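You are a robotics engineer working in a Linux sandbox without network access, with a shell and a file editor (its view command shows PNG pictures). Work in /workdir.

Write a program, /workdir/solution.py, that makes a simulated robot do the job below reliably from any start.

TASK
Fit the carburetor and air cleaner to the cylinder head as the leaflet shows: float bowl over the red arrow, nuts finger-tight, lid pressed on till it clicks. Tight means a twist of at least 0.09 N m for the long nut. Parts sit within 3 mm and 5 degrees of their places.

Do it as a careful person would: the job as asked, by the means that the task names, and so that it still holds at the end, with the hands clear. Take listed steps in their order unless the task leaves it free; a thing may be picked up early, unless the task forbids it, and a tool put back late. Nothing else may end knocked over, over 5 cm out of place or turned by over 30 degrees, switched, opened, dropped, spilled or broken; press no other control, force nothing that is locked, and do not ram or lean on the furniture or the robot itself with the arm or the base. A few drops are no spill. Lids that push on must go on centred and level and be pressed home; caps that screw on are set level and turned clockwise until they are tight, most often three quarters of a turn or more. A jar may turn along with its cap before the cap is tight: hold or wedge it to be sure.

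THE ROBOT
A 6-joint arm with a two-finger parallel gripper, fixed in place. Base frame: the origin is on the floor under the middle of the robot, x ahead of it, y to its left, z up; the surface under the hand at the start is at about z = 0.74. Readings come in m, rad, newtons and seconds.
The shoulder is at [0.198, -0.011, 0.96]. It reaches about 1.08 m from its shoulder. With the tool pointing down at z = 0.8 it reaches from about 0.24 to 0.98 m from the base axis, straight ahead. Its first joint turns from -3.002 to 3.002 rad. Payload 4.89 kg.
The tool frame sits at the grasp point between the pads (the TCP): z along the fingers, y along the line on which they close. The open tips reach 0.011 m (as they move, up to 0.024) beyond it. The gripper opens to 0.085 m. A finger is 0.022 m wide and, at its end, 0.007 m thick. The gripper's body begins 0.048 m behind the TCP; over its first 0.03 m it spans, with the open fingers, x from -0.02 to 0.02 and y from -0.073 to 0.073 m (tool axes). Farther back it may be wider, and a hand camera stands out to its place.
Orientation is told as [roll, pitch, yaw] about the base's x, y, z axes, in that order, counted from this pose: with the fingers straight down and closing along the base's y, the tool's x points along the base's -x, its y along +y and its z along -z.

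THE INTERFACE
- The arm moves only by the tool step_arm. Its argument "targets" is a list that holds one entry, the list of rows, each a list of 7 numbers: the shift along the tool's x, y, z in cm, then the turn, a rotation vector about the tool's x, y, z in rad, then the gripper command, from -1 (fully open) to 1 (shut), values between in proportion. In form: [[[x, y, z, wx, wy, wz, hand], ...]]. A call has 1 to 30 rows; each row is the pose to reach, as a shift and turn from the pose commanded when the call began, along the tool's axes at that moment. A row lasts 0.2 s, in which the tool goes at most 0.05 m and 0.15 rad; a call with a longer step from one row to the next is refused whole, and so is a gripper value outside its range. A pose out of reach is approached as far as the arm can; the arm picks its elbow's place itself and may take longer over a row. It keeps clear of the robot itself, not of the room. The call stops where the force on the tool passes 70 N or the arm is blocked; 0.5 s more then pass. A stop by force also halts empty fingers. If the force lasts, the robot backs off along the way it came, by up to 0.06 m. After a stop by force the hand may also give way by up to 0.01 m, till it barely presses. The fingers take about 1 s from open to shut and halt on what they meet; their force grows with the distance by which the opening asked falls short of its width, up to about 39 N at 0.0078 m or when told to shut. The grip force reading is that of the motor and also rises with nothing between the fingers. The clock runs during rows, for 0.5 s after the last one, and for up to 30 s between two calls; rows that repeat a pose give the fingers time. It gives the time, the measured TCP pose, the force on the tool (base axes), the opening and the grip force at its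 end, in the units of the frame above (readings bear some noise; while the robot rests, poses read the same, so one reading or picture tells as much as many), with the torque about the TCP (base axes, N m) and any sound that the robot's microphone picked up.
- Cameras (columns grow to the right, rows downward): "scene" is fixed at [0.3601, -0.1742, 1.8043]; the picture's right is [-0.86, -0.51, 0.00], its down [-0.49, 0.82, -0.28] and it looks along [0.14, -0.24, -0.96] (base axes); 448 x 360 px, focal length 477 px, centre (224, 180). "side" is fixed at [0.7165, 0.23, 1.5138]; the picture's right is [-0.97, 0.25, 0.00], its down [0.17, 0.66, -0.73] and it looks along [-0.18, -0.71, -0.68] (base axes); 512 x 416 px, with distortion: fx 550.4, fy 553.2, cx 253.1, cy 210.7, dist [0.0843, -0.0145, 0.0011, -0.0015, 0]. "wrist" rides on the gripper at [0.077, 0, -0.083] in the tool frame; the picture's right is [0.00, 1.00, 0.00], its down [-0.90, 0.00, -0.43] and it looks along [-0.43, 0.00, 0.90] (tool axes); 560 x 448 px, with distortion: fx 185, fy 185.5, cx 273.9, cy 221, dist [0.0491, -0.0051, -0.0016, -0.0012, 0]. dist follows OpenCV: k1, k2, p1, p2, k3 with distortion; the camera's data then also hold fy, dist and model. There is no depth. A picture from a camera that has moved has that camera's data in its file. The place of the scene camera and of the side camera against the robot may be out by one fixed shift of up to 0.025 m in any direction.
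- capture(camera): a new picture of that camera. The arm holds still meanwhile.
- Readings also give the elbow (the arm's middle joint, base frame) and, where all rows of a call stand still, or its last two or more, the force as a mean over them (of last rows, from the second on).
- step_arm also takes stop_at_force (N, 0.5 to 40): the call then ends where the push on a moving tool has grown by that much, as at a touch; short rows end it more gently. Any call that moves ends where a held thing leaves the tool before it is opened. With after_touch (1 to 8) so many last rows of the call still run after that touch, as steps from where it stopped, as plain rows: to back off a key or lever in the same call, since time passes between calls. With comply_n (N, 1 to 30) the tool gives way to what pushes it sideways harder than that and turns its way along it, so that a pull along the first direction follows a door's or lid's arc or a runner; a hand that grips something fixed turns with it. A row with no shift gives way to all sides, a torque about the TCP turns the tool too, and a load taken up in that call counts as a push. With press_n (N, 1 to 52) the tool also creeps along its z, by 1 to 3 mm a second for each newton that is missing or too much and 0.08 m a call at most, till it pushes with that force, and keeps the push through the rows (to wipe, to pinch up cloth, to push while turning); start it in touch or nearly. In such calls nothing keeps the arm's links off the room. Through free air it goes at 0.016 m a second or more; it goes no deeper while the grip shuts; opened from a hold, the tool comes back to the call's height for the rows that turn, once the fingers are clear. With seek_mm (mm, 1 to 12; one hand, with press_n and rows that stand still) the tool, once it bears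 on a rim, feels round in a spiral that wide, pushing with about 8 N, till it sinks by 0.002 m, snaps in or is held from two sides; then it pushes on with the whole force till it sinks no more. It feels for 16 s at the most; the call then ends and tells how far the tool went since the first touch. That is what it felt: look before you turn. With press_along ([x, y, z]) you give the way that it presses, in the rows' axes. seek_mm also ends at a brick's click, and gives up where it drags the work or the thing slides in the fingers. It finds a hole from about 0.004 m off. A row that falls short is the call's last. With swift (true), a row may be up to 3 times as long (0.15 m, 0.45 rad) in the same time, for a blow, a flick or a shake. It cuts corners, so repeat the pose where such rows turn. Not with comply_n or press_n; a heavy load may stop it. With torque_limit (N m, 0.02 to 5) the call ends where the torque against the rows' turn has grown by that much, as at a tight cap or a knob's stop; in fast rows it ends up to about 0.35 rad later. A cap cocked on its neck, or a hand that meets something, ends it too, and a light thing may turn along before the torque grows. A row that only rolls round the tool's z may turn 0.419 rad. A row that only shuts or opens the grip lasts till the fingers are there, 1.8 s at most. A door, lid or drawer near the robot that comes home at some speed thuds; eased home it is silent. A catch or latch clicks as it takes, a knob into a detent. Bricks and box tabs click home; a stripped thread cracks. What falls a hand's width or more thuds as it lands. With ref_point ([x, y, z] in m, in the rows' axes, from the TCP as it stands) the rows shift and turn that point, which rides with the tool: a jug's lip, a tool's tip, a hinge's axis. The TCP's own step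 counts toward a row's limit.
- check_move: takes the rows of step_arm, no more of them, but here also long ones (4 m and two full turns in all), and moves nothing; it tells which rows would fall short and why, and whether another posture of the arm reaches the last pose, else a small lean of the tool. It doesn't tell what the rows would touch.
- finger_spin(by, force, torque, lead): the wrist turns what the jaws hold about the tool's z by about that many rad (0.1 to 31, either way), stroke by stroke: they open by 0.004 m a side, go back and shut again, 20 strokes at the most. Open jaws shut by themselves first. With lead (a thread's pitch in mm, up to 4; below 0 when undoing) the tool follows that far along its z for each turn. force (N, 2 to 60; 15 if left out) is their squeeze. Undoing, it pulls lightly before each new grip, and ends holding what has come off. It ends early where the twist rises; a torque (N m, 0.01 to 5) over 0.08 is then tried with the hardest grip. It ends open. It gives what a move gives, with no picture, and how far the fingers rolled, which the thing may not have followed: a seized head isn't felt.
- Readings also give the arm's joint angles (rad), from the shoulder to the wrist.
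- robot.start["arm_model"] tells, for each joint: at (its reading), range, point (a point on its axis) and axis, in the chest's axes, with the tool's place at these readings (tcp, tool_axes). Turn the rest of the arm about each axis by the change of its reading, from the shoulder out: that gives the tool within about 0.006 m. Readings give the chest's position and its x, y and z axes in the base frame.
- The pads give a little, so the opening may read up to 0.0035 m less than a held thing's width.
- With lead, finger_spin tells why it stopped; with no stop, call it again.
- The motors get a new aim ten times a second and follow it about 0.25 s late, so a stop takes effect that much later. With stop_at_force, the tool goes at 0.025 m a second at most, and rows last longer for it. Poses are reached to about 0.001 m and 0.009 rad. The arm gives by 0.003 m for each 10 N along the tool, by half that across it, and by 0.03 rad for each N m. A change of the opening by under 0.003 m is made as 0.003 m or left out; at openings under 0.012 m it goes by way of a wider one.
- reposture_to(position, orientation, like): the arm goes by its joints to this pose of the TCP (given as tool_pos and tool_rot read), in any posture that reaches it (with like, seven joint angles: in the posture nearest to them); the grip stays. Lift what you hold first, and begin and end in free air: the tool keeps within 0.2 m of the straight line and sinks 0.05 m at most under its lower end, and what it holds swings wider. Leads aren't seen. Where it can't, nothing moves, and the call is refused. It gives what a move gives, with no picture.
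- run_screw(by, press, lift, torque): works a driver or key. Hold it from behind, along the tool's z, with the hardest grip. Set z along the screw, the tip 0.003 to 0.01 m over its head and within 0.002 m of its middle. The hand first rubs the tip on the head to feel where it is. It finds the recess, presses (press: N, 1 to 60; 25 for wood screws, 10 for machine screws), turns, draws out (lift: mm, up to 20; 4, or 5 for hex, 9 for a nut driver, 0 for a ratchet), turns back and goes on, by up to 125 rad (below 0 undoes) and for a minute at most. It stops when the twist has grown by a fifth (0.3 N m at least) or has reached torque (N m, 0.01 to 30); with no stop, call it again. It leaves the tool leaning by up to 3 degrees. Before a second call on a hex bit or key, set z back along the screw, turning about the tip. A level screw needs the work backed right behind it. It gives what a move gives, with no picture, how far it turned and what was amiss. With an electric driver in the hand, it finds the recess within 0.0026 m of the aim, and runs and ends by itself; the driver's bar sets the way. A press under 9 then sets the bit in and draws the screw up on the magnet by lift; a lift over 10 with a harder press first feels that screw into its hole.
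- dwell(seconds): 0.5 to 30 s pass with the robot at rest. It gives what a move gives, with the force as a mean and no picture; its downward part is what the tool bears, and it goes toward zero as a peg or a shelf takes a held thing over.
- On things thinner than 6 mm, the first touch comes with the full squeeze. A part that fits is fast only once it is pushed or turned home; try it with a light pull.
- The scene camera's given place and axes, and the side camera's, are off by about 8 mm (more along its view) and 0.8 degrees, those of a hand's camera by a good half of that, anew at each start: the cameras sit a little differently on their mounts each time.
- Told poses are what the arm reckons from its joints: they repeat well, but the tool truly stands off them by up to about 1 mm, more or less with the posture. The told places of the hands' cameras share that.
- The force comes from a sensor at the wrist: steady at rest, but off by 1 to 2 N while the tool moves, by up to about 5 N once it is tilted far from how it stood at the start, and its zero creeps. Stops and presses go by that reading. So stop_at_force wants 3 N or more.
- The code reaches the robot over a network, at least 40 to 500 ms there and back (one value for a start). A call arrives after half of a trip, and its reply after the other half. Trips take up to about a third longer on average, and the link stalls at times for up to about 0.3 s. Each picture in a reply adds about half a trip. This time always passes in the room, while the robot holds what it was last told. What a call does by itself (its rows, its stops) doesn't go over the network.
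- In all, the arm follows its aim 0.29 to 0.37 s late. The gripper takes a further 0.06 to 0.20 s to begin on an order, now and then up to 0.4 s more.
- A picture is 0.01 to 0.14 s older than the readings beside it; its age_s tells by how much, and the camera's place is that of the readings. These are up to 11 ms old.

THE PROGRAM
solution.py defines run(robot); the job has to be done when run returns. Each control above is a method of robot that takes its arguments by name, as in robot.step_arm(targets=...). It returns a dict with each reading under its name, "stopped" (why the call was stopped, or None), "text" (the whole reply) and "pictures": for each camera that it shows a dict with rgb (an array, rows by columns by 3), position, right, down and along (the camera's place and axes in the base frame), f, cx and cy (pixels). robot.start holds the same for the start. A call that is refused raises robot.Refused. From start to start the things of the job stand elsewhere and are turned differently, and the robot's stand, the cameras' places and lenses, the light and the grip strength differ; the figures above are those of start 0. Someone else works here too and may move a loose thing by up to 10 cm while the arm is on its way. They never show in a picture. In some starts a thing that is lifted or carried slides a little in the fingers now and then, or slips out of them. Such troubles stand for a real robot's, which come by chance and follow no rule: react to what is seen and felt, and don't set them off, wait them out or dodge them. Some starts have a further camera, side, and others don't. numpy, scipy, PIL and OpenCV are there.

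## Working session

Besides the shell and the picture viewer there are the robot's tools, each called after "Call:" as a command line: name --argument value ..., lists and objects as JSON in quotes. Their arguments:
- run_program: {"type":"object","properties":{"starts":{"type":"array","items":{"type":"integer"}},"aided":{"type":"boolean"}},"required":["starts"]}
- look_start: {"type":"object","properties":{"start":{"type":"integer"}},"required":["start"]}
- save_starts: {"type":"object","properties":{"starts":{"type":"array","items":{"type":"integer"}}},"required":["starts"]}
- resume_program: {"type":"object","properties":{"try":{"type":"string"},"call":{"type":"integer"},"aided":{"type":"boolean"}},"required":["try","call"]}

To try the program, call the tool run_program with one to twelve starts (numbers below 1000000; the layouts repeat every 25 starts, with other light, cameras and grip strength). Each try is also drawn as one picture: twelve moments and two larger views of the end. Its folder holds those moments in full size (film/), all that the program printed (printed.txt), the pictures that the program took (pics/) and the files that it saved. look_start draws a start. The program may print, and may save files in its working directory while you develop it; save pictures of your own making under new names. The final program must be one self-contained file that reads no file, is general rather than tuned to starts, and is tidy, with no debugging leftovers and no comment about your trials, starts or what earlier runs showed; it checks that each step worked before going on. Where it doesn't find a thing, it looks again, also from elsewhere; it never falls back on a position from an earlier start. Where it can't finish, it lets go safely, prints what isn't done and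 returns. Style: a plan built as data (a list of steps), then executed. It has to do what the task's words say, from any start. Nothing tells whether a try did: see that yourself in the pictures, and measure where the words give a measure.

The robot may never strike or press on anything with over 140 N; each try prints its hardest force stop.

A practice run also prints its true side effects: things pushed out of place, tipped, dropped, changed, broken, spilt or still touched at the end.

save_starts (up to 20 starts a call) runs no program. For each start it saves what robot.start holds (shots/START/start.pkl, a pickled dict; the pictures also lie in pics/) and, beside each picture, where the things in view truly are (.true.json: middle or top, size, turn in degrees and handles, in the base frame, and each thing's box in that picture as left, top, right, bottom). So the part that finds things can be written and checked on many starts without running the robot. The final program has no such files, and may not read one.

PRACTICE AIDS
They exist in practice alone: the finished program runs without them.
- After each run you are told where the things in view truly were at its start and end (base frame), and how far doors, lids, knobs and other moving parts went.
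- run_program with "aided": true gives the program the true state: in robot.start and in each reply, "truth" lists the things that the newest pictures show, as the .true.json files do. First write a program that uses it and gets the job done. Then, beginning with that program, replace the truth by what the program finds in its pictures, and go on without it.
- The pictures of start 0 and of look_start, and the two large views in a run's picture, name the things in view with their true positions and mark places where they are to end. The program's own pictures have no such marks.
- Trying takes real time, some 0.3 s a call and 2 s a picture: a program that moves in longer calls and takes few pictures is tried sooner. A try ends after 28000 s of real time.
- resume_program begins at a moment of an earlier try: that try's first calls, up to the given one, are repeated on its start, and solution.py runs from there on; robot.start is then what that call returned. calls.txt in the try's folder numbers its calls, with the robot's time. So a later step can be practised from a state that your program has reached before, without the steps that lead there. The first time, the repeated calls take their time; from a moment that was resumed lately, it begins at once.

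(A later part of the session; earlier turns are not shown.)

```bash
cd /workdir && cat src/e_arm.py src/f_plan.py
```

```text
# ---------------------------------------------------------------- the arm

SHOULDER = np.array([0.06, 0.0, 0.96])
UPPER_ARM, FOREARM = 0.425, 0.392
FULL_OPENING = 0.085


def posture(tool):
    """The arm at a tool pose: its first joint's angle, its last joint's, and the corners of its wrist from the hand up."""
    wrist = tool.p - 0.242 * tool.R[:, 2]
    swing = bearing(wrist - SHOULDER) - np.arcsin(0.134 / max(np.hypot(*(wrist - SHOULDER)[:2]), 0.135))
    beside = heading(swing + np.pi / 2)
    ahead = unit(np.cross(tool.R[:, 2], beside))
    roll = np.arctan2(np.cross(-ahead, tool.R[:, 0]) @ tool.R[:, 2], -ahead @ tool.R[:, 0])
    return swing, roll, (wrist, wrist - 0.1 * ahead, wrist - 0.1 * ahead - 0.127 * beside)


def arm_balls(tool):
    """Balls (x, y, z, radius) that fill the wrist and the forearm."""
    swing, _, (wrist, corner, forearm_end) = posture(tool)
    span = np.linalg.norm(forearm_end - SHOULDER)
    bend = np.arccos(np.clip((FOREARM ** 2 + span ** 2 - UPPER_ARM ** 2) / (2 * FOREARM * span), -1, 1))
    elbow = forearm_end + turn(heading(swing + np.pi / 2) * bend) @ unit(SHOULDER - forearm_end) * FOREARM
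    joints = np.column_stack([[wrist, (wrist + corner) / 2, corner, (corner + forearm_end) / 2, forearm_end],
                              [0.058, 0.048, 0.058, 0.048, 0.058]])
    return np.vstack([joints, np.linspace([*forearm_end, 0.043], [*elbow, 0.072], 17)])


def reachable(tool, span=0.815):
    swing, roll, (wrist, _, forearm_end) = posture(tool)
    return (np.hypot(*(wrist - SHOULDER)[:2]) > 0.21 and 0.24 < np.linalg.norm(forearm_end - SHOULDER) < span
            and abs(swing) < 1.82 and abs(roll) < 2.98)


class OutOfReach:
    """What lies too near to the shoulder, or too far from it, for the hand."""

    @staticmethod
    def distance(points):
        radius = np.linalg.norm((points - SHOULDER)[..., :2], axis=-1)
        return np.minimum(radius - 0.25, 1.1 - radius)


def strain(tool):
    """A cost for postures near the limits of the arm."""
    _, roll, (_, _, forearm_end) = posture(tool)
    span = np.linalg.norm(forearm_end - SHOULDER)
    return 0.02 * abs(roll) + float(np.interp(span, [0.24, 0.42, 0.78, 0.808, 0.815], [0.36, 0, 0, 0.06, 0.5]))


def lean_and_twist(tool):
    """Splits the tool's orientation into a turn about the vertical and a lean that follows it."""
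    lean = unit(np.cross(-UP, tool.R[:, 2])) * lean_of(tool)
    return lean, bearing((turn(-lean) @ tool.R @ DOWN_AXES)[:, 0])


def way(start, goal, pace):
    """Poses along the straight line, turning the way round that the last joint allows."""
    (lean_a, twist_a), (lean_b, twist_b) = lean_and_twist(start), lean_and_twist(goal)
    (swing_a, roll_a, _), (swing_b, roll_b, _) = posture(start), posture(goal)
    twist = (swing_b - swing_a) - (roll_b - roll_a)
    twist += wrap(twist_b - twist_a - twist)
    angle = abs(twist) + np.linalg.norm(lean_b - lean_a)
    count = int(max(np.linalg.norm(goal.p - start.p) / pace, angle / 0.14) + 0.999) or 1
    return [Pose(start.p + share * (goal.p - start.p),
                 turn(lean_a + share * (lean_b - lean_a)) @ turn_z(twist_a + share * twist) @ DOWN_AXES)
            for share in np.arange(1, count + 1) / count]


def nearest_between(start, goal, point):
    """The pose on the straight way that is nearest to the point."""
    step = start.inverse() @ goal
    share = np.clip(start.inverse()(point) @ step.p / max(step.p @ step.p, 1e-12), 0, 1)
    return start @ Pose(share * step.p, turn(share * turn_of(step.R)))


class Hand:
    """The robot's controls, in terms of poses in the base frame as the hand camera's data tell it."""

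    def __init__(self, robot):
        self.robot = robot
        self.fix = np.zeros(6)
        self.asked = FULL_OPENING
        self.carrying = False
        self.offsets = [np.zeros(3)]        # from the tool's readings to the camera's data
        self.note(robot.start)
        self.mount = Pose(CAMERA_IN_TOOL, self.pose.R.T @ told_place(robot.start["pictures"]["wrist"]).R)

    def note(self, reply):
        self.reply = reply
        axes = Rotation.from_euler("xyz", reply["tool_rot"]).as_matrix() @ DOWN_AXES
        self.aim = self.pose = Pose(reply["tool_pos"] + np.median(self.offsets[-9:], 0), axes)
        self.force = np.array(reply["contact_force"])
        self.opening = reply["grip_width"]
        self.gripping = reply["finger_force"] > 1.5

    def order(self, control, **arguments):
        try:
            self.note(getattr(self.robot, control)(**arguments))
        except self.robot.Refused as refusal:
            raise Trouble(f"the robot refused a move ({refusal})")

    def follow(self, poses, **options):
        """Runs rows on a straight way.  They count from the pose last commanded, which is followed up as `aim`."""
        start = self.aim
        steps = [start.inverse() @ pose for pose in poses]
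        rows = [[*map(float, 100 * step.p), *map(float, turn_of(step.R)), float(1 - 2 * self.asked / FULL_OPENING)]
                for step in steps]
        self.order("step_arm", targets=[rows], **options)
        aim = nearest_between(start, poses[-1], self.pose.p) if self.reply["stopped"] else poses[-1]
        if aim.near(self.pose, 0.003, 0.03):
            error = aim.inverse() @ self.pose
            far = not start.near(aim, 0.02, 0.05)       # in short moves the wrist stays where it is, within its play
            self.aim = aim @ Pose(error.p / 4, turn(far * turn_of(error.R) / 3))

    def move(self, goal, pace=0.045, touch=None):
        """Goes straight to the goal, by `pace` in each row.  Tells whether a touch stopped it."""
        options = {"stop_at_force": touch} if touch else {}
        for _ in range(len(way(self.aim, goal, pace)) // 20 + 3):
            poses = way(self.aim, goal, pace)[:20]
            self.follow(poses + poses[-1:] * (3 if pace > 0.003 else 0), **options)
            why = self.reply["stopped"] or ""
            if "left the tool" in why:
                if self.carrying:
                    raise Trouble("it slipped in the fingers")
            elif why and touch:
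                return True
            elif why:
                raise Trouble("the arm met something")
            elif self.pose.near(goal, 0.003, 0.03):
                return False
        raise Trouble("the arm fell short of a pose")

    def creep(self, goal, touch=4):
        """Nears the goal in short steps, so that a touch stays light.  Tells whether there was one."""
        back, force = self.aim.p - goal.p, self.force
        return any(self.move(goal.shifted(unit(back) * left), 0.0011, touch) or (self.force - force) @ unit(back) > 2.2
                   for left in [*np.arange(np.linalg.norm(back) - 0.002, 0.001, -0.002), 0.0])

    def rise(self, by):
        self.move(self.aim.shifted(UP * by), 0.012)

    def grip(self, opening):
        self.asked = float(np.clip(opening, 0, FULL_OPENING))
        self.follow([self.aim] * 7)

    def look(self):
        picture = self.robot.capture(camera="wrist")["pictures"]["wrist"]
        self.pose = told_place(picture) @ self.mount.inverse()
        self.offsets.append(self.pose.p - self.reply["tool_pos"])
        return View(picture, self.fix, self.pose, self.opening)


# ---------------------------------------------------------------- room to move

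def finger_balls(opening):
    """Balls (x, y, z, radius) that fill the fingers, in the tool frame."""
    gap, tip = opening / 2 / MM, tip_reach(opening) / MM
    return MM * np.array([(x, side * (gap + radius), tip - back, radius) for side in (-1, 1)
                          for back, radius in ((3.5, 3.7), (11, 4.2), (20, 5), (31, 7))
                          for x in (radius - 11, 0, 11 - radius)])


def body_balls(opening):
    gap, tip = opening / 2 / MM, tip_reach(opening) / MM
    knuckles = [(x, side * y, z, radius) for side in (-1, 1) for x in (-7, 7)
                for y, z, radius in ((gap + 11, tip - 46, 12), (gap / 2 + 30, -42, 13), (58, -62, 14), (20, -62, 14))]
    trunk = [(0, 0, z, 40) for z in (-92, -130, -170, -205)]
    return MM * np.array(knuckles + trunk + [(82, 0, -94, 21), (55, 0, -110, 20)])


def lowest(balls, tool):
    return (tool(balls[:, :3])[:, 2] - balls[:, 3]).min()


def clearance(tool, opening, blocks, floor, held=None):
    """The least distance of arm, hand and held points from the blocks; of all but the fingers from the floor."""
    arm, body, fingers = arm_balls(tool), body_balls(opening), finger_balls(opening)
    carried = np.zeros((0, 3)) if held is None else tool(held)
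    centres = np.vstack([arm[:, :3], tool(body[:, :3]), tool(fingers[:, :3]), carried])
    radii = np.concatenate([arm[:, 3], body[:, 3], fingers[:, 3], np.zeros(len(carried))])
    over_floor = (centres[:, 2] - radii - floor)[:len(arm) + len(body)].min()
    return min([over_floor] + [(piece.distance(centres) - radii).min() for piece in blocks])


def route(start, goal, room):
    """Waypoints up, across and down: the shortest such way that reach and `room(pose)` allow."""
    def raised(pose, z, pull):
        return Pose(at_height(pose.p, max(z, pose.p[2])) - heading(bearing(pose.p - SHOULDER)) * pull, pose.R)

    def stops(z, pull_out, pull_in):
        return [start, raised(start, z, pull_out), raised(goal, z, pull_in), goal]

    def spare(a, b):
        """The least room on a leg, beyond a margin that shrinks toward the ends of the route."""
        return min(room(pose) - min(0.025, 0.2 * pose.gap_to(start)[0], 0.2 * pose.gap_to(goal)[0])
                   if reachable(pose) or pose.near(start, 0.01, 0.1) else -1.0 for pose in way(a, b, 0.02))

    way_out = cache(lambda z, pull: spare(start, raised(start, z, pull)))
    way_in = cache(lambda z, pull: spare(raised(goal, z, pull), goal))
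    heights, pulls = [0.0] * start.near(goal, 0.05, 0.5) + [0.86, 0.89, 0.92, 0.97, 1.02, 1.08], (0, 0.04, 0.1, 0.2)
    options = sorted(product(heights, pulls, pulls),
                     key=lambda option: np.linalg.norm(np.diff([stop.p for stop in stops(*option)], axis=0), axis=1).sum())
    best, best_room = None, -0.008
    for z, pull_out, pull_in in options:
        if best_room <= 0 and min(way_out(z, pull_out), way_in(z, pull_in)) > best_room:
            _, out, back, _ = stops(z, pull_out, pull_in)
            least = min(way_out(z, pull_out), way_in(z, pull_in), spare(out, back))
            if least > best_room:
                best, best_room = [out, back, goal], least
    if best is None:
        raise NoWay("there is no clear way for the arm")
    return best


@dataclass
class Grasp:
    tool: Pose                  # in the part's frame
    width: float
    fits: bool
    cost: float
    opening: float
    approach: np.ndarray        # in the part's frame: the side from which the hand comes
    skims: bool = False         # from there the hand feels its way down till the fingertips bear


def grasps(model, floor, far):
    """All ways to hold a part that keep the fingers above `floor`, the plainest first.

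    The hand may lean about the line on which it closes; for a far part, that line may slope as well.
    """
    leans, slopes = (np.arange(-60, 61, 2.5), np.arange(-25, 26, 2.5)) if far else (np.arange(-60, 61, 7.5), [0])
    found = []
    for pinch, side, lean, slope in product(model.pinches, (-1, 1), np.radians(leans), np.radians(slopes)):
        deepest = MM * pinch.floor if pinch.skims else max(MM * pinch.floor, floor)
        if deepest > MM * (pinch.floor + 2) or lean > np.radians(pinch.steepest) or (slope and pinch.skims):
            continue
        yaw = np.radians(pinch.across) + side * np.pi / 2
        axes = turn(heading(yaw) * slope) @ tool_axes(yaw, lean)
        width = MM * pinch.width / np.cos(slope)
        touch = MM * np.array(pinch.touch) - UP * width / 2 * abs(np.sin(slope))
        cover = min(MM * pinch.touch[2] - deepest, 0.006 if slope else 1)
        if slope and touch[2] - cover - (width / 2 + 0.012) * abs(np.sin(slope)) < floor:
            continue
        sine, cosine = abs(np.sin(lean)), np.cos(lean)
        inward = min(0.011, cover / (2 * sine + 1e-9))
        on_pad = [np.sign(lean) * (0.011 - inward), 0, tip_reach(width) - (cover - inward * sine) / cosine]
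        tool = Pose(touch - axes @ on_pad + UP * 0.0025 * pinch.skims, axes)
        cost = pinch.cost + lean ** 2 + 0.1 * (lean > 0) + 3 * abs(slope) + 0.5 * bool(slope)
        found += [Grasp(tool, width, pinch.fits and not slope, cost + extra, width + gap, UP, pinch.skims)
                  for gap, extra in ((0.014, 0), (0.008, 0.05), (0.005, 0.3))]
    return sorted(found, key=lambda grasp: grasp.cost)


def stances(model, held, width):
    """Ways to stand a held part on the bench that leave room for the hand, the most upright first."""
    lean = lean_of(held.inverse())
    for tilt in np.arange(max(0, lean - 1.3), lean + 0.01, 0.12):
        stance = model.resting(turn(unit(np.cross(UP, held.R[2])) * tilt))
        stance = stance.shifted(UP * max(0, 0.0005 - lowest(finger_balls(width + 0.011), stance @ held.inverse())))
        if lowest(body_balls(width + 0.011), stance @ held.inverse()) > 0.012:
            yield stance


def rescues(model, pose, floor):
    """All ways to pick up a part however it lies, first those by which it can be set down most upright."""
    found = []
    for (axis, width, middle), side, lean in product(model.handles, (-1, 1), np.radians(np.arange(-64, 65, 8))):
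        across, width = side * pose.R @ axis, MM * width
        yaw, slope = bearing(across) - np.pi / 2, np.arcsin(np.clip(across[2], -1, 1))
        roll = turn(heading(yaw) * slope)
        axes = pose.R.T @ roll @ tool_axes(yaw, lean)
        for (depth, aside), gap in product(product((0.012, 0.008, 0.005, 0.002), (0, -0.007, 0.007)), (0.016, 0.008)):
            tool = Pose(MM * np.array(middle) - axes @ [aside, 0, tip_reach(width) - depth], axes)
            fingers, body = finger_balls(width + 0.004), body_balls(width + gap)
            if (lowest(finger_balls(width + gap), pose @ tool) > floor and lowest(body, pose @ tool) > floor + 0.006
                    and all((solid.distance(tool(balls[:, :3])) > balls[:, 3] - 0.001).all()
                            for solid in model.edges.solids for balls in (fingers, body))):
                tilt = next((stance.tilt for stance in stances(model, tool.inverse(), width)), np.pi)
                cost = (1.5 * tilt + 0.3 * lean ** 2 + 0.8 * abs(slope) + 30 * (0.012 - depth) + 20 * (0.016 - gap)
                        + 10 * abs(aside) + 4 * np.linalg.norm(MM * np.array(middle) - model.centre))
                found.append(Grasp(tool, width, False, cost, width + gap, roll[:, 2] @ pose.R))
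    return sorted(found, key=lambda grasp: grasp.cost)


def fingertips_on(point, opening):
    """Tool poses that have the lowest edge of the fingertips on this point, the most upright first."""
    for lean, yaw in product((0, -0.3, -0.6, -0.9), np.arange(12) * np.pi / 6):
        axes = tool_axes(bearing(point - SHOULDER) + yaw, lean)
        yield Pose(point - axes @ [0.011 * np.sign(lean), 0, tip_reach(opening)], axes)


def viewpoints(point, distance, swing, slant):
    """Tool poses from which the hand camera has the point in clear view, the nearest to the wish first."""
    sight = turn(Y * -np.interp(distance, [0.09, 0.13], [0, 0.25])) @ Z
    leans = sorted((0, 0.2, 0.4, 0.6), key=lambda lean: abs(lean - slant))
    for farther, lean, share in product((0, 0.05, 0.1, 0.18), leans, (1, 0.7, 0.4, 0)):
        axes = tool_axes(bearing(point - SHOULDER) + share * swing, lean)
        yield Pose(point - axes @ (CAMERA_IN_TOOL + (distance + farther) * sight), axes)
```

```bash
cd /workdir && sed -n 1,345p src/g_job.py
```

```text
# ---------------------------------------------------------------- the plan

@dataclass(eq=False)
class Step:
    model: Model
    seat: float                 # mm over the bench: where its underside comes to rest when set on
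    entry: float                # mm: where its underside meets the studs or the lip that guide it
    x: float = 0.0              # mm along the studs
    on_base: bool = False       # guided by the air cleaner base, not by the studs
    finish: str = ""            # what is done once it is set on


PLAN = [
    Step(PORT_GASKET, PORT_Z, STUD_TIP_Z),
    Step(INSULATOR, 65.5, STUD_TIP_Z),
    Step(CARB_GASKET, 79.5, STUD_TIP_Z),
    Step(CARBURETOR, 81, STUD_TIP_Z),
    Step(SPACER, 133, STUD_TIP_Z),
    Step(BASE, 137, STUD_TIP_Z),
    Step(NUT, 147, STUD_TIP_Z, x=-STUD_X, finish="tighten"),
    Step(NUT, 147, STUD_TIP_Z, x=STUD_X, finish="tighten"),
    Step(FILTER, 141, 149, on_base=True),
    Step(FOAM, 169, 174, on_base=True),
    Step(LID, 142.5, 149, on_base=True, finish="press"),
]
BASE_STEP = PLAN[5]
FLOOR_Z = 141                   # mm: the floor of the base, on which the nuts and the lid end
HEAD_BODY = slice(1, 4)         # of the head's blocks; a fallen part may lie on its plate or hang on its studs
HOVER = 0.045
LIKE = 0.3                      # a likeness above this shows a thing that is expected there
NUT_TORQUE = 0.16
TRIES = 14
NUT_STANDS = [(0.09, -1.5, 0.4), (0.09, 1.5, 0.4), (0.09, 0, 0.4)]        # views: distance, swing, slant
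FALLEN_STANDS = [(0.14, -1.3, 0.4), (0.14, 1.3, 0.4), (0.14, 0, 0)]
ACROSS = np.arange(-0.54, 0.55, 0.18)
SWEEPS = [[(0.68, 1.0, ACROSS, 0.0), (0.46, 0.98, ACROSS[::-1], 0.0)],          # rows of views over the whole bench
          [(0.4, 1.0, ACROSS, -1.2), (0.66, 1.04, ACROSS[::-1], 1.2)]]
FEELING = 0.9 * MM * np.array([(x, y, 0) for x, y in ((0, 0), (0, 0), (1, 0), (-1, 0), (0, 1), (0, -1), (1, 1), (-1, -1),
                                                      (1, -1), (-1, 1), (2, 0), (-2, 0), (0, 2), (0, -2))])
SLIDES = [Pose.flat(MM * np.array([x, 0, z]), 0) for x, z in product((0, -3, 3, -6, 6, -9, 9), (0, 3, 6, 9))]
SWINGS = [Pose(slide.p, turn(swing)) for slide in SLIDES[::2]
          for swing in np.outer((-0.15, 0.15, -0.3, 0.3), Y).tolist() + [Z * -0.1, Z * 0.1]]
MISFITS = [Pose(MM * np.array([x, y, z]), turn([roll, pitch, 0])) for x, y, z, roll, pitch in
           [(x, y, 0, 0, 0) for x, y in product((0, -5, 5, -10, 10), (0, -5, 5))]
           + [(0, 0, 4, roll, pitch) for roll, pitch in ((0.16, 0), (-0.16, 0), (0, 0.07), (0, -0.07))]
           + [(0, 0, z, 0, 0) for z in (4, 8, 12, 16)]]
NUT_MISFITS = [NUT_LYING @ Pose.flat(UP * z * MM, yaw) @ end @ NUT_LYING.inverse()
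               for z, yaw, end in product((0, 3, 6), (0, -0.35, 0.35), (ORIGIN, NUT_ON_HEAD))]


@dataclass
class Hold:
    """A part in the fingers."""
    step: Step
    grasp: Grasp
    pads: Pose                  # in the tool frame: where the pads met the part; it goes along if the part slides
    part: Pose                  # in the frame `pads`
    outline: Edges              # in the frame `pads`: what the hand camera saw of the part when it was gripped

    @property
    def pose(self):
        return self.pads @ self.part


# ---------------------------------------------------------------- the job

class Job:
    def __init__(self, robot):
        self.hand = Hand(robot)
        scene = robot.start["pictures"]["scene"]
        along = np.array(scene["along"])
        self.middle = scene["position"] + along * (BENCH_Z - scene["position"][2]) / along[2]
        self.z = BENCH_Z
        self.bench = None       # its colour
        self.head = None
        self.base = None        # the air cleaner base's pose under the nuts
        self.fixed = []         # blocks of what stays in place
        self.leaflet = []       # those of them that are the leaflet
        self.places = {}        # step: where its part was last seen
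        self.stands = {}        # step: its part's place on the gasket stand
        self.fallen = set()     # steps whose parts may not lie right side up
        self.done = []
        self.hold = None
        self.tried = []         # tool poses at which the fingers did not get their part
        self.overview = []      # the first pictures of the bench
        self.first_blocks = []  # the job's things as they stand in these
        self.area = None        # the outline of the bench's part that the job's things stood on

    # ---- moving

    def blocks(self, without=None):
        return self.fixed + [piece.at(pose) for step, pose in self.places.items() if step is not without
                             for piece in step.model.bulk]

    def room(self, tool, opening, blocks, rise=HOVER, approach=UP):
        """The least clearance on the way down to this pose; none if it is out of reach."""
        if not (reachable(tool) and reachable(tool.shifted(approach * rise))):
            return 0.0
        least = np.inf
        for shift in np.outer((0, 0.025, 0.05, 0.075, 0.1), approach):
            if least > 0:
                least = min(least, clearance(tool.shifted(shift), opening, blocks, self.z + 0.006))
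        return least

    def travel(self, goal, opening=None):
        hand = self.hand
        step = self.hold and self.hold.step
        blocks, points = self.blocks(step), self.hold.pose(step.model.points) if step else None
        widest = max(hand.opening, opening or 0)
        stops = route(hand.pose, goal, lambda tool: clearance(tool, widest, blocks, self.z, points))
        for stop in stops:
            if not hand.pose.near(stop, 0.002, 0.02):
                hand.move(stop, 0.03 if step else 0.045)
            hand.asked = opening or hand.asked

    def among_parts(self, point, margin=0.0):
        """Whether the point is over that part of the bench where nothing but the job's things stood."""
        return cv2.pointPolygonTest(self.area, tuple(map(float, point[:2])), True) > -margin

    def view(self, point, distance, swing=0.0, slant=0.0):
        blocks = self.blocks()
        for tool in viewpoints(point, distance, swing, slant):
            if (reachable(tool, 0.805) and clearance(tool, FULL_OPENING, blocks, self.z) > 0.012
                    and lowest(finger_balls(FULL_OPENING), tool) > self.z + (0.016 if self.among_parts(tool.p) else 0.055)):
                with suppress(NoWay):
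                    self.travel(tool, FULL_OPENING)
                    return self.hand.look()
        raise Trouble("there is no place to look from")

    # ---- looking

    def sweep(self, radius, z, offsets, swing=0.0):
        """Pictures from a row of places across the bench."""
        ahead, views = bearing(self.middle), []
        for offset in offsets:
            tool = Pose(heading(ahead) * radius + heading(ahead + np.pi / 2) * offset + UP * z, tool_axes(ahead + swing))
            if reachable(tool, 0.805) and clearance(tool, FULL_OPENING, self.blocks(), self.z) > 0.012:
                with suppress(NoWay):
                    self.travel(tool, FULL_OPENING)
                    views.append(self.hand.look())
        return views

    def whole_bench(self):
        return Sheet(self.middle + heading(bearing(self.middle)) * 0.04, 0.42, 0.7, 0.002, bearing(self.middle))

    def survey(self):
        """Calibrates the hand camera, and finds the head, the leaflet and the parts."""
        hand, ahead = self.hand, bearing(self.middle)
        radius = np.clip(np.hypot(*self.middle[:2]), 0.6, 0.72)
        views = self.sweep(radius, 1.04, (-0.36, -0.18, 0, 0.18, 0.36))
        focus = heading(ahead) * (radius - 0.1) + UP * BENCH_Z
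        for swing, lean, height in ((1.45, 0, 0.3), (0, -0.5, 0.34), (-1.45, 0, 0.3), (0, 0.3, 0.3)):
            axes = tool_axes(ahead + swing, lean)
            sight = axes @ [-np.sin(0.3), 0, np.cos(0.3)]
            place = focus + sight * height / sight[2] - axes @ CAMERA_IN_TOOL
            self.travel(Pose(at_height(place, max(place[2], 0.97)), axes))
            views.append(hand.look())
        hand.fix, self.z = calibrate(views[1:4] + views[5:], focus + heading(ahead) * 0.1)
        for view in views:
            view.correct(hand.fix)
        self.overview, self.bench = views, bench_colour(views[:5], self.middle, self.z)
        sheet, level = self.whole_bench(), ORIGIN.shifted(UP * self.z)
        head = spot(HEAD, [level], views, sheet, self.bench, LYING)[0]
        if head.like < LIKE / 2:
            others = self.sweep(radius - 0.15, 1.04, (0.4, 0.13, -0.13, -0.4), 0.8)
            head = spot(HEAD, [level], others, sheet, self.bench, LYING)[0]
        if head.like < LIKE / 2:
            raise Trouble("the cylinder head was not found")
        self.head, self.fixed = head.pose, [piece.at(head.pose) for piece in HEAD.bulk]
        for score, pose in search(LEAFLET, level, views, sheet, self.bench, ())[:2]:
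            if score > 0.4 and pose.R[:, 1] @ heading(ahead) > 0:
                self.leaflet += [piece.at(pose) for piece in LEAFLET.bulk]
        self.fixed += self.leaflet
        for step in sorted(PLAN, key=lambda step: step.model is NUT):
            for guess in self.locate(step, views)[:1]:
                self.places[step] = guess
        self.stands = {step: pose for step, pose in self.places.items() if pose.p[2] > self.z + 0.008}
        self.fixed += [STAND.at(pose) for pose in self.stands.values()]
        self.first_blocks = self.blocks()
        self.area = cv2.convexHull(np.float32([pose.p[:2] for pose in (self.head, *self.places.values())]))
        close = [self.view(self.head(UP * STUD_TIP_Z * MM), 0.14, swing) for swing in (-1.4, 1.4, 0)]
        head = sighting(HEAD, self.head, close, self.bench, LYING)
        if head.like < LIKE:
            raise Trouble("the cylinder head could not be measured")
        self.head = head.pose

    def sight(self, step, views, sheet, heights=(), props=(0.4,), slanted=()):
        """Sightings of the step's part on the sheet: on the bench, its stand, or things of these heights."""
        model = step.model
        if step in self.fallen:
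            lies = [lie.shifted(UP * self.z) for lie in model.lies(props)]
            lies += [lie.shifted(UP * z) for lie in model.lies(props[1::2]) for z in heights if abs(lie.R[2, 2]) > 0.87]
            slack, avoid = LOOSE, self.leaflet + self.fixed[HEAD_BODY]
        else:
            lies, slack, avoid = [ORIGIN.shifted(UP * self.z)], LYING, self.fixed[:len(HEAD.bulk)]
        lies += [ORIGIN.shifted(UP * (self.z + model.rest))] * bool(model.rest)
        avoid = [OutOfReach, *(self.blocks(step) if model is NUT else avoid)]
        return spot(model, lies, views, sheet, self.bench, slack, avoid, slanted)

    def locate(self, step, views):
        """Where on the bench the step's part may be, as well as pictures from afar can tell, the likeliest first."""
        if step.model is NUT:
            taken = [OutOfReach, *self.blocks(step)]
            return [Pose.flat(at_height(speck, self.z), 0)
                    for speck in bright_specks(views, self.whole_bench(), self.z + 0.009)
                    if np.linalg.norm(speck - self.head.p) < 0.68
                    and all(piece.distance(speck) > 0.008 for piece in taken)][:4]
        return [seen.pose for seen in self.sight(step, views, self.whole_bench())[:2] if seen.like > LIKE / 2]

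    def look_at(self, step):
        """Looks closely at a part that should lie right side up where it was seen, and notes its pose."""
        model, middle = step.model, at_height(self.places[step](step.model.centre), self.z)
        stands = NUT_STANDS if model is NUT else [(0.15, 1.3)] * (not model.symmetric) + [(0.15, 0)]
        seen = self.sight(step, [self.view(middle, *stand) for stand in stands], Sheet(middle, 0.09, 0.09, 0.001))[0]
        if seen.like > model.like:
            self.places[step] = seen.pose
        return seen.like > model.like

    def supports(self, step, point, radius):
        """The heights of what the step's part may have come to lie on, within this radius of a point."""
        tops = [piece.points()[:, 2].max() for piece in self.blocks(step)
                if piece.half[:2].min() > 0.012 and piece.distance(at_height(point, piece.pose.p[2])) < radius]
        if np.hypot(*(point - self.head.p)[:2]) < 0.04:         # it may hang on the studs
            tops += [self.seat(step, z).p[2] for z in np.arange(STUD_TIP_Z, step.seat, -13)]
        return {round(z / 0.003) * 0.003 for z in tops if z < self.z + 0.2}

    def look_round(self, step, guess, radius):
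        """Looks for the step's part round this pose, however it may lie.  Gives its likeness and its pose."""
        model, small = step.model, step.model is NUT
        self.places[step] = guess
        middle, pitch = guess(model.centre), 0.001 if small else 0.002
        over_head = np.hypot(*(middle - self.head.p)[:2]) < 0.04
        point = at_height(middle, self.seat(step).p[2] if over_head else self.z)
        wide = [self.view(point, 0.17 if small else 0.23, swing) for swing in (-1.3, 1.3, 0)]
        seen = self.sight(step, wide, Sheet(middle, radius, radius, pitch), self.supports(step, middle, 0.1))[0]
        if seen.like < 0.6 * model.like:
            return 0.0, guess
        self.places[step], middle = seen.pose, seen.pose(model.centre)
        close = [self.view(middle, *stand) for stand in (NUT_STANDS if small else FALLEN_STANDS)]
        views, slanted = (close, []) if small else (wide + close[2:], close[:2])
        heights = self.supports(step, middle, 0.02)
        seen = self.sight(step, views, Sheet(middle, 0.08, 0.08, pitch), heights, (0.22, 0.45, 0.7), slanted)[0]
        pose = seen.pose
        if (abs(pose.R[2, 0]) < 0.25) if small else (pose.tilt < 0.08):
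            z = min({self.z, self.z + model.rest, *heights}, key=lambda z: abs(z - pose(model.corners)[:, 2].min()))
            level = Pose.flat(at_height(pose(model.centre), z), pose.yaw) @ model.resting(np.eye(3))
            pose = fit(model.edges, level, views, LYING if z == self.z else RAISED)[0]
        return seen.like, pose

    def find(self, step):
        """Looks where the part was last seen, then round about, then all over the bench."""
        with suppress(Trouble):
            if step in self.places and step not in self.fallen and self.look_at(step):
                return
        self.fallen.add(step)
        like, pose = 0.0, None
        for radius, guess in self.guesses(step):
            with suppress(Trouble):
                like, pose = max((like, pose), self.look_round(step, guess, radius), key=lambda entry: entry[0])
            if like > step.model.like + 0.14:
                break
        if like < step.model.like:
            raise Lost("it was not found")
        self.places[step] = pose

    def guesses(self, step):
        """Poses round which to look for the step's part, each with how far round."""
        if step in self.places:
            yield 0.17 if step.model is NUT else 0.21, self.places[step]
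        for rows in SWEEPS:
            for guess in self.locate(step, [view for row in rows for view in self.sweep(*row)]):
                yield 0.09, guess

    def measure_hold(self):
        """Looks whether the part has slid in the fingers, and gives its pose in the tool frame."""
        hold, hand = self.hold, self.hand
        views = [hand.look()]
        before = hand.pose @ hold.pads
        pads, share = fit(hold.outline, before, views, SLIDING, before.R)
        if share < 0.6:
            pads, share = best_fit(hold.outline, before, SLIDES, views, SLIDING, 0.2, before.R)
        swung = fit(hold.outline, pads, views, SWINGING, before.R)
        pads, share = swung if swung[1] > share + 0.09 else (pads, share)
        if share < 0.45:
            swung = best_fit(hold.outline, before, SWINGS, views, SWINGING, 0.0, before.R)
            pads, share = swung if swung[1] > share + 0.15 else (pads, share)
        if share < 0.3 or not hand.gripping:
            raise Trouble("it is not seen in the fingers")
        hold.pads = hand.pose.inverse() @ pads
        return hold.pose

    # ---- choosing

    def seat(self, step, z=None):
        frame = Pose.flat(at_height(self.base.p, self.head.p[2]), self.base.yaw) if step.on_base else self.head
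        return frame @ Pose.flat(MM * np.array([step.x, 0, z or step.seat]), 0)

    def goals(self, step):
        """The poses in which the part is in its place."""
        if step.model is NUT:
            return [self.seat(step) @ Pose.flat((0, 0, 0), yaw) @ NUT_LYING.inverse() for yaw in np.arange(24) * np.pi / 12]
        return [self.seat(step), self.seat(step) @ HALF_TURN][:1 + step.model.symmetric]

    def release_pose(self, step, goal, held):
        """As low as the hand can bring the part, before its fingers meet the stack or its palm the studs."""
        tool = goal @ held.inverse()
        stack = self.head.p[2] + MM * (FLOOR_Z if step.finish else step.seat)
        return tool.shifted(UP * max(0, stack + 0.0007 - lowest(finger_balls(self.hand.opening), tool),
                                     self.head.p[2] + MM * (STUD_TIP_Z - 30) - tool.p[2]))

    def room_to_set(self, step, goal, held, opening, blocks):
        tool = self.release_pose(step, goal, held)
        rise = (goal @ held.inverse()).p[2] + MM * (self.clear_height(step) - step.seat) - tool.p[2]
        return self.room(tool.shifted(UP * 0.002), opening, blocks, rise)

    def best_goal(self, step, held, opening):
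        """The cost and the pose of the best way to set on a part that is held like this, or None."""
        blocks, found = self.blocks(step), []
        for goal in self.goals(step):
            tool = self.release_pose(step, goal, held)
            if (lean_of(tool) < (1.3 if step.model is NUT else 0.56)
                    and self.room_to_set(step, goal, held, opening, blocks) > 0.001):
                found.append((0.4 * lean_of(tool) ** 2 + strain(tool), goal))
        return min(found, key=lambda entry: entry[0], default=None)

    def clear_height(self, step):
        """In mm: the height at which the part's underside passes over all that is on the head."""
        tops = [self.places[other](other.model.points)[:, 2].max() for other in self.done]
        return max([STUD_TIP_Z] + [(top - self.head.p[2]) / MM for top in tops]) + 12

    def choose(self, step, pose, options, must_fit=False):
        """The best of these grasps on the part at this pose: one that can set it on, else one that can move it."""
        blocks, best = self.blocks(step), (np.inf, None)
        for grasp in options:
            if grasp.cost > best[0]:
                break
            tool = pose @ grasp.tool
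            room = self.room(tool, grasp.opening, blocks, HOVER, pose.R @ grasp.approach) if grasp.fits or not must_fit else 0
            if room > (0.012 if must_fit else 0.001):
                goal = grasp.fits and self.best_goal(step, grasp.tool.inverse(), grasp.opening)
                if goal or not must_fit:
                    cost = (grasp.cost + (goal[0] if goal else 2.0) + strain(tool) + 150 * max(0, 0.005 - room)
                            + sum(tool.near(other, 0.003, 0.05) for other in self.tried))
                    best = min(best, (cost, replace(grasp, fits=bool(goal), cost=cost)), key=lambda entry: entry[0])
        return best[1]
```

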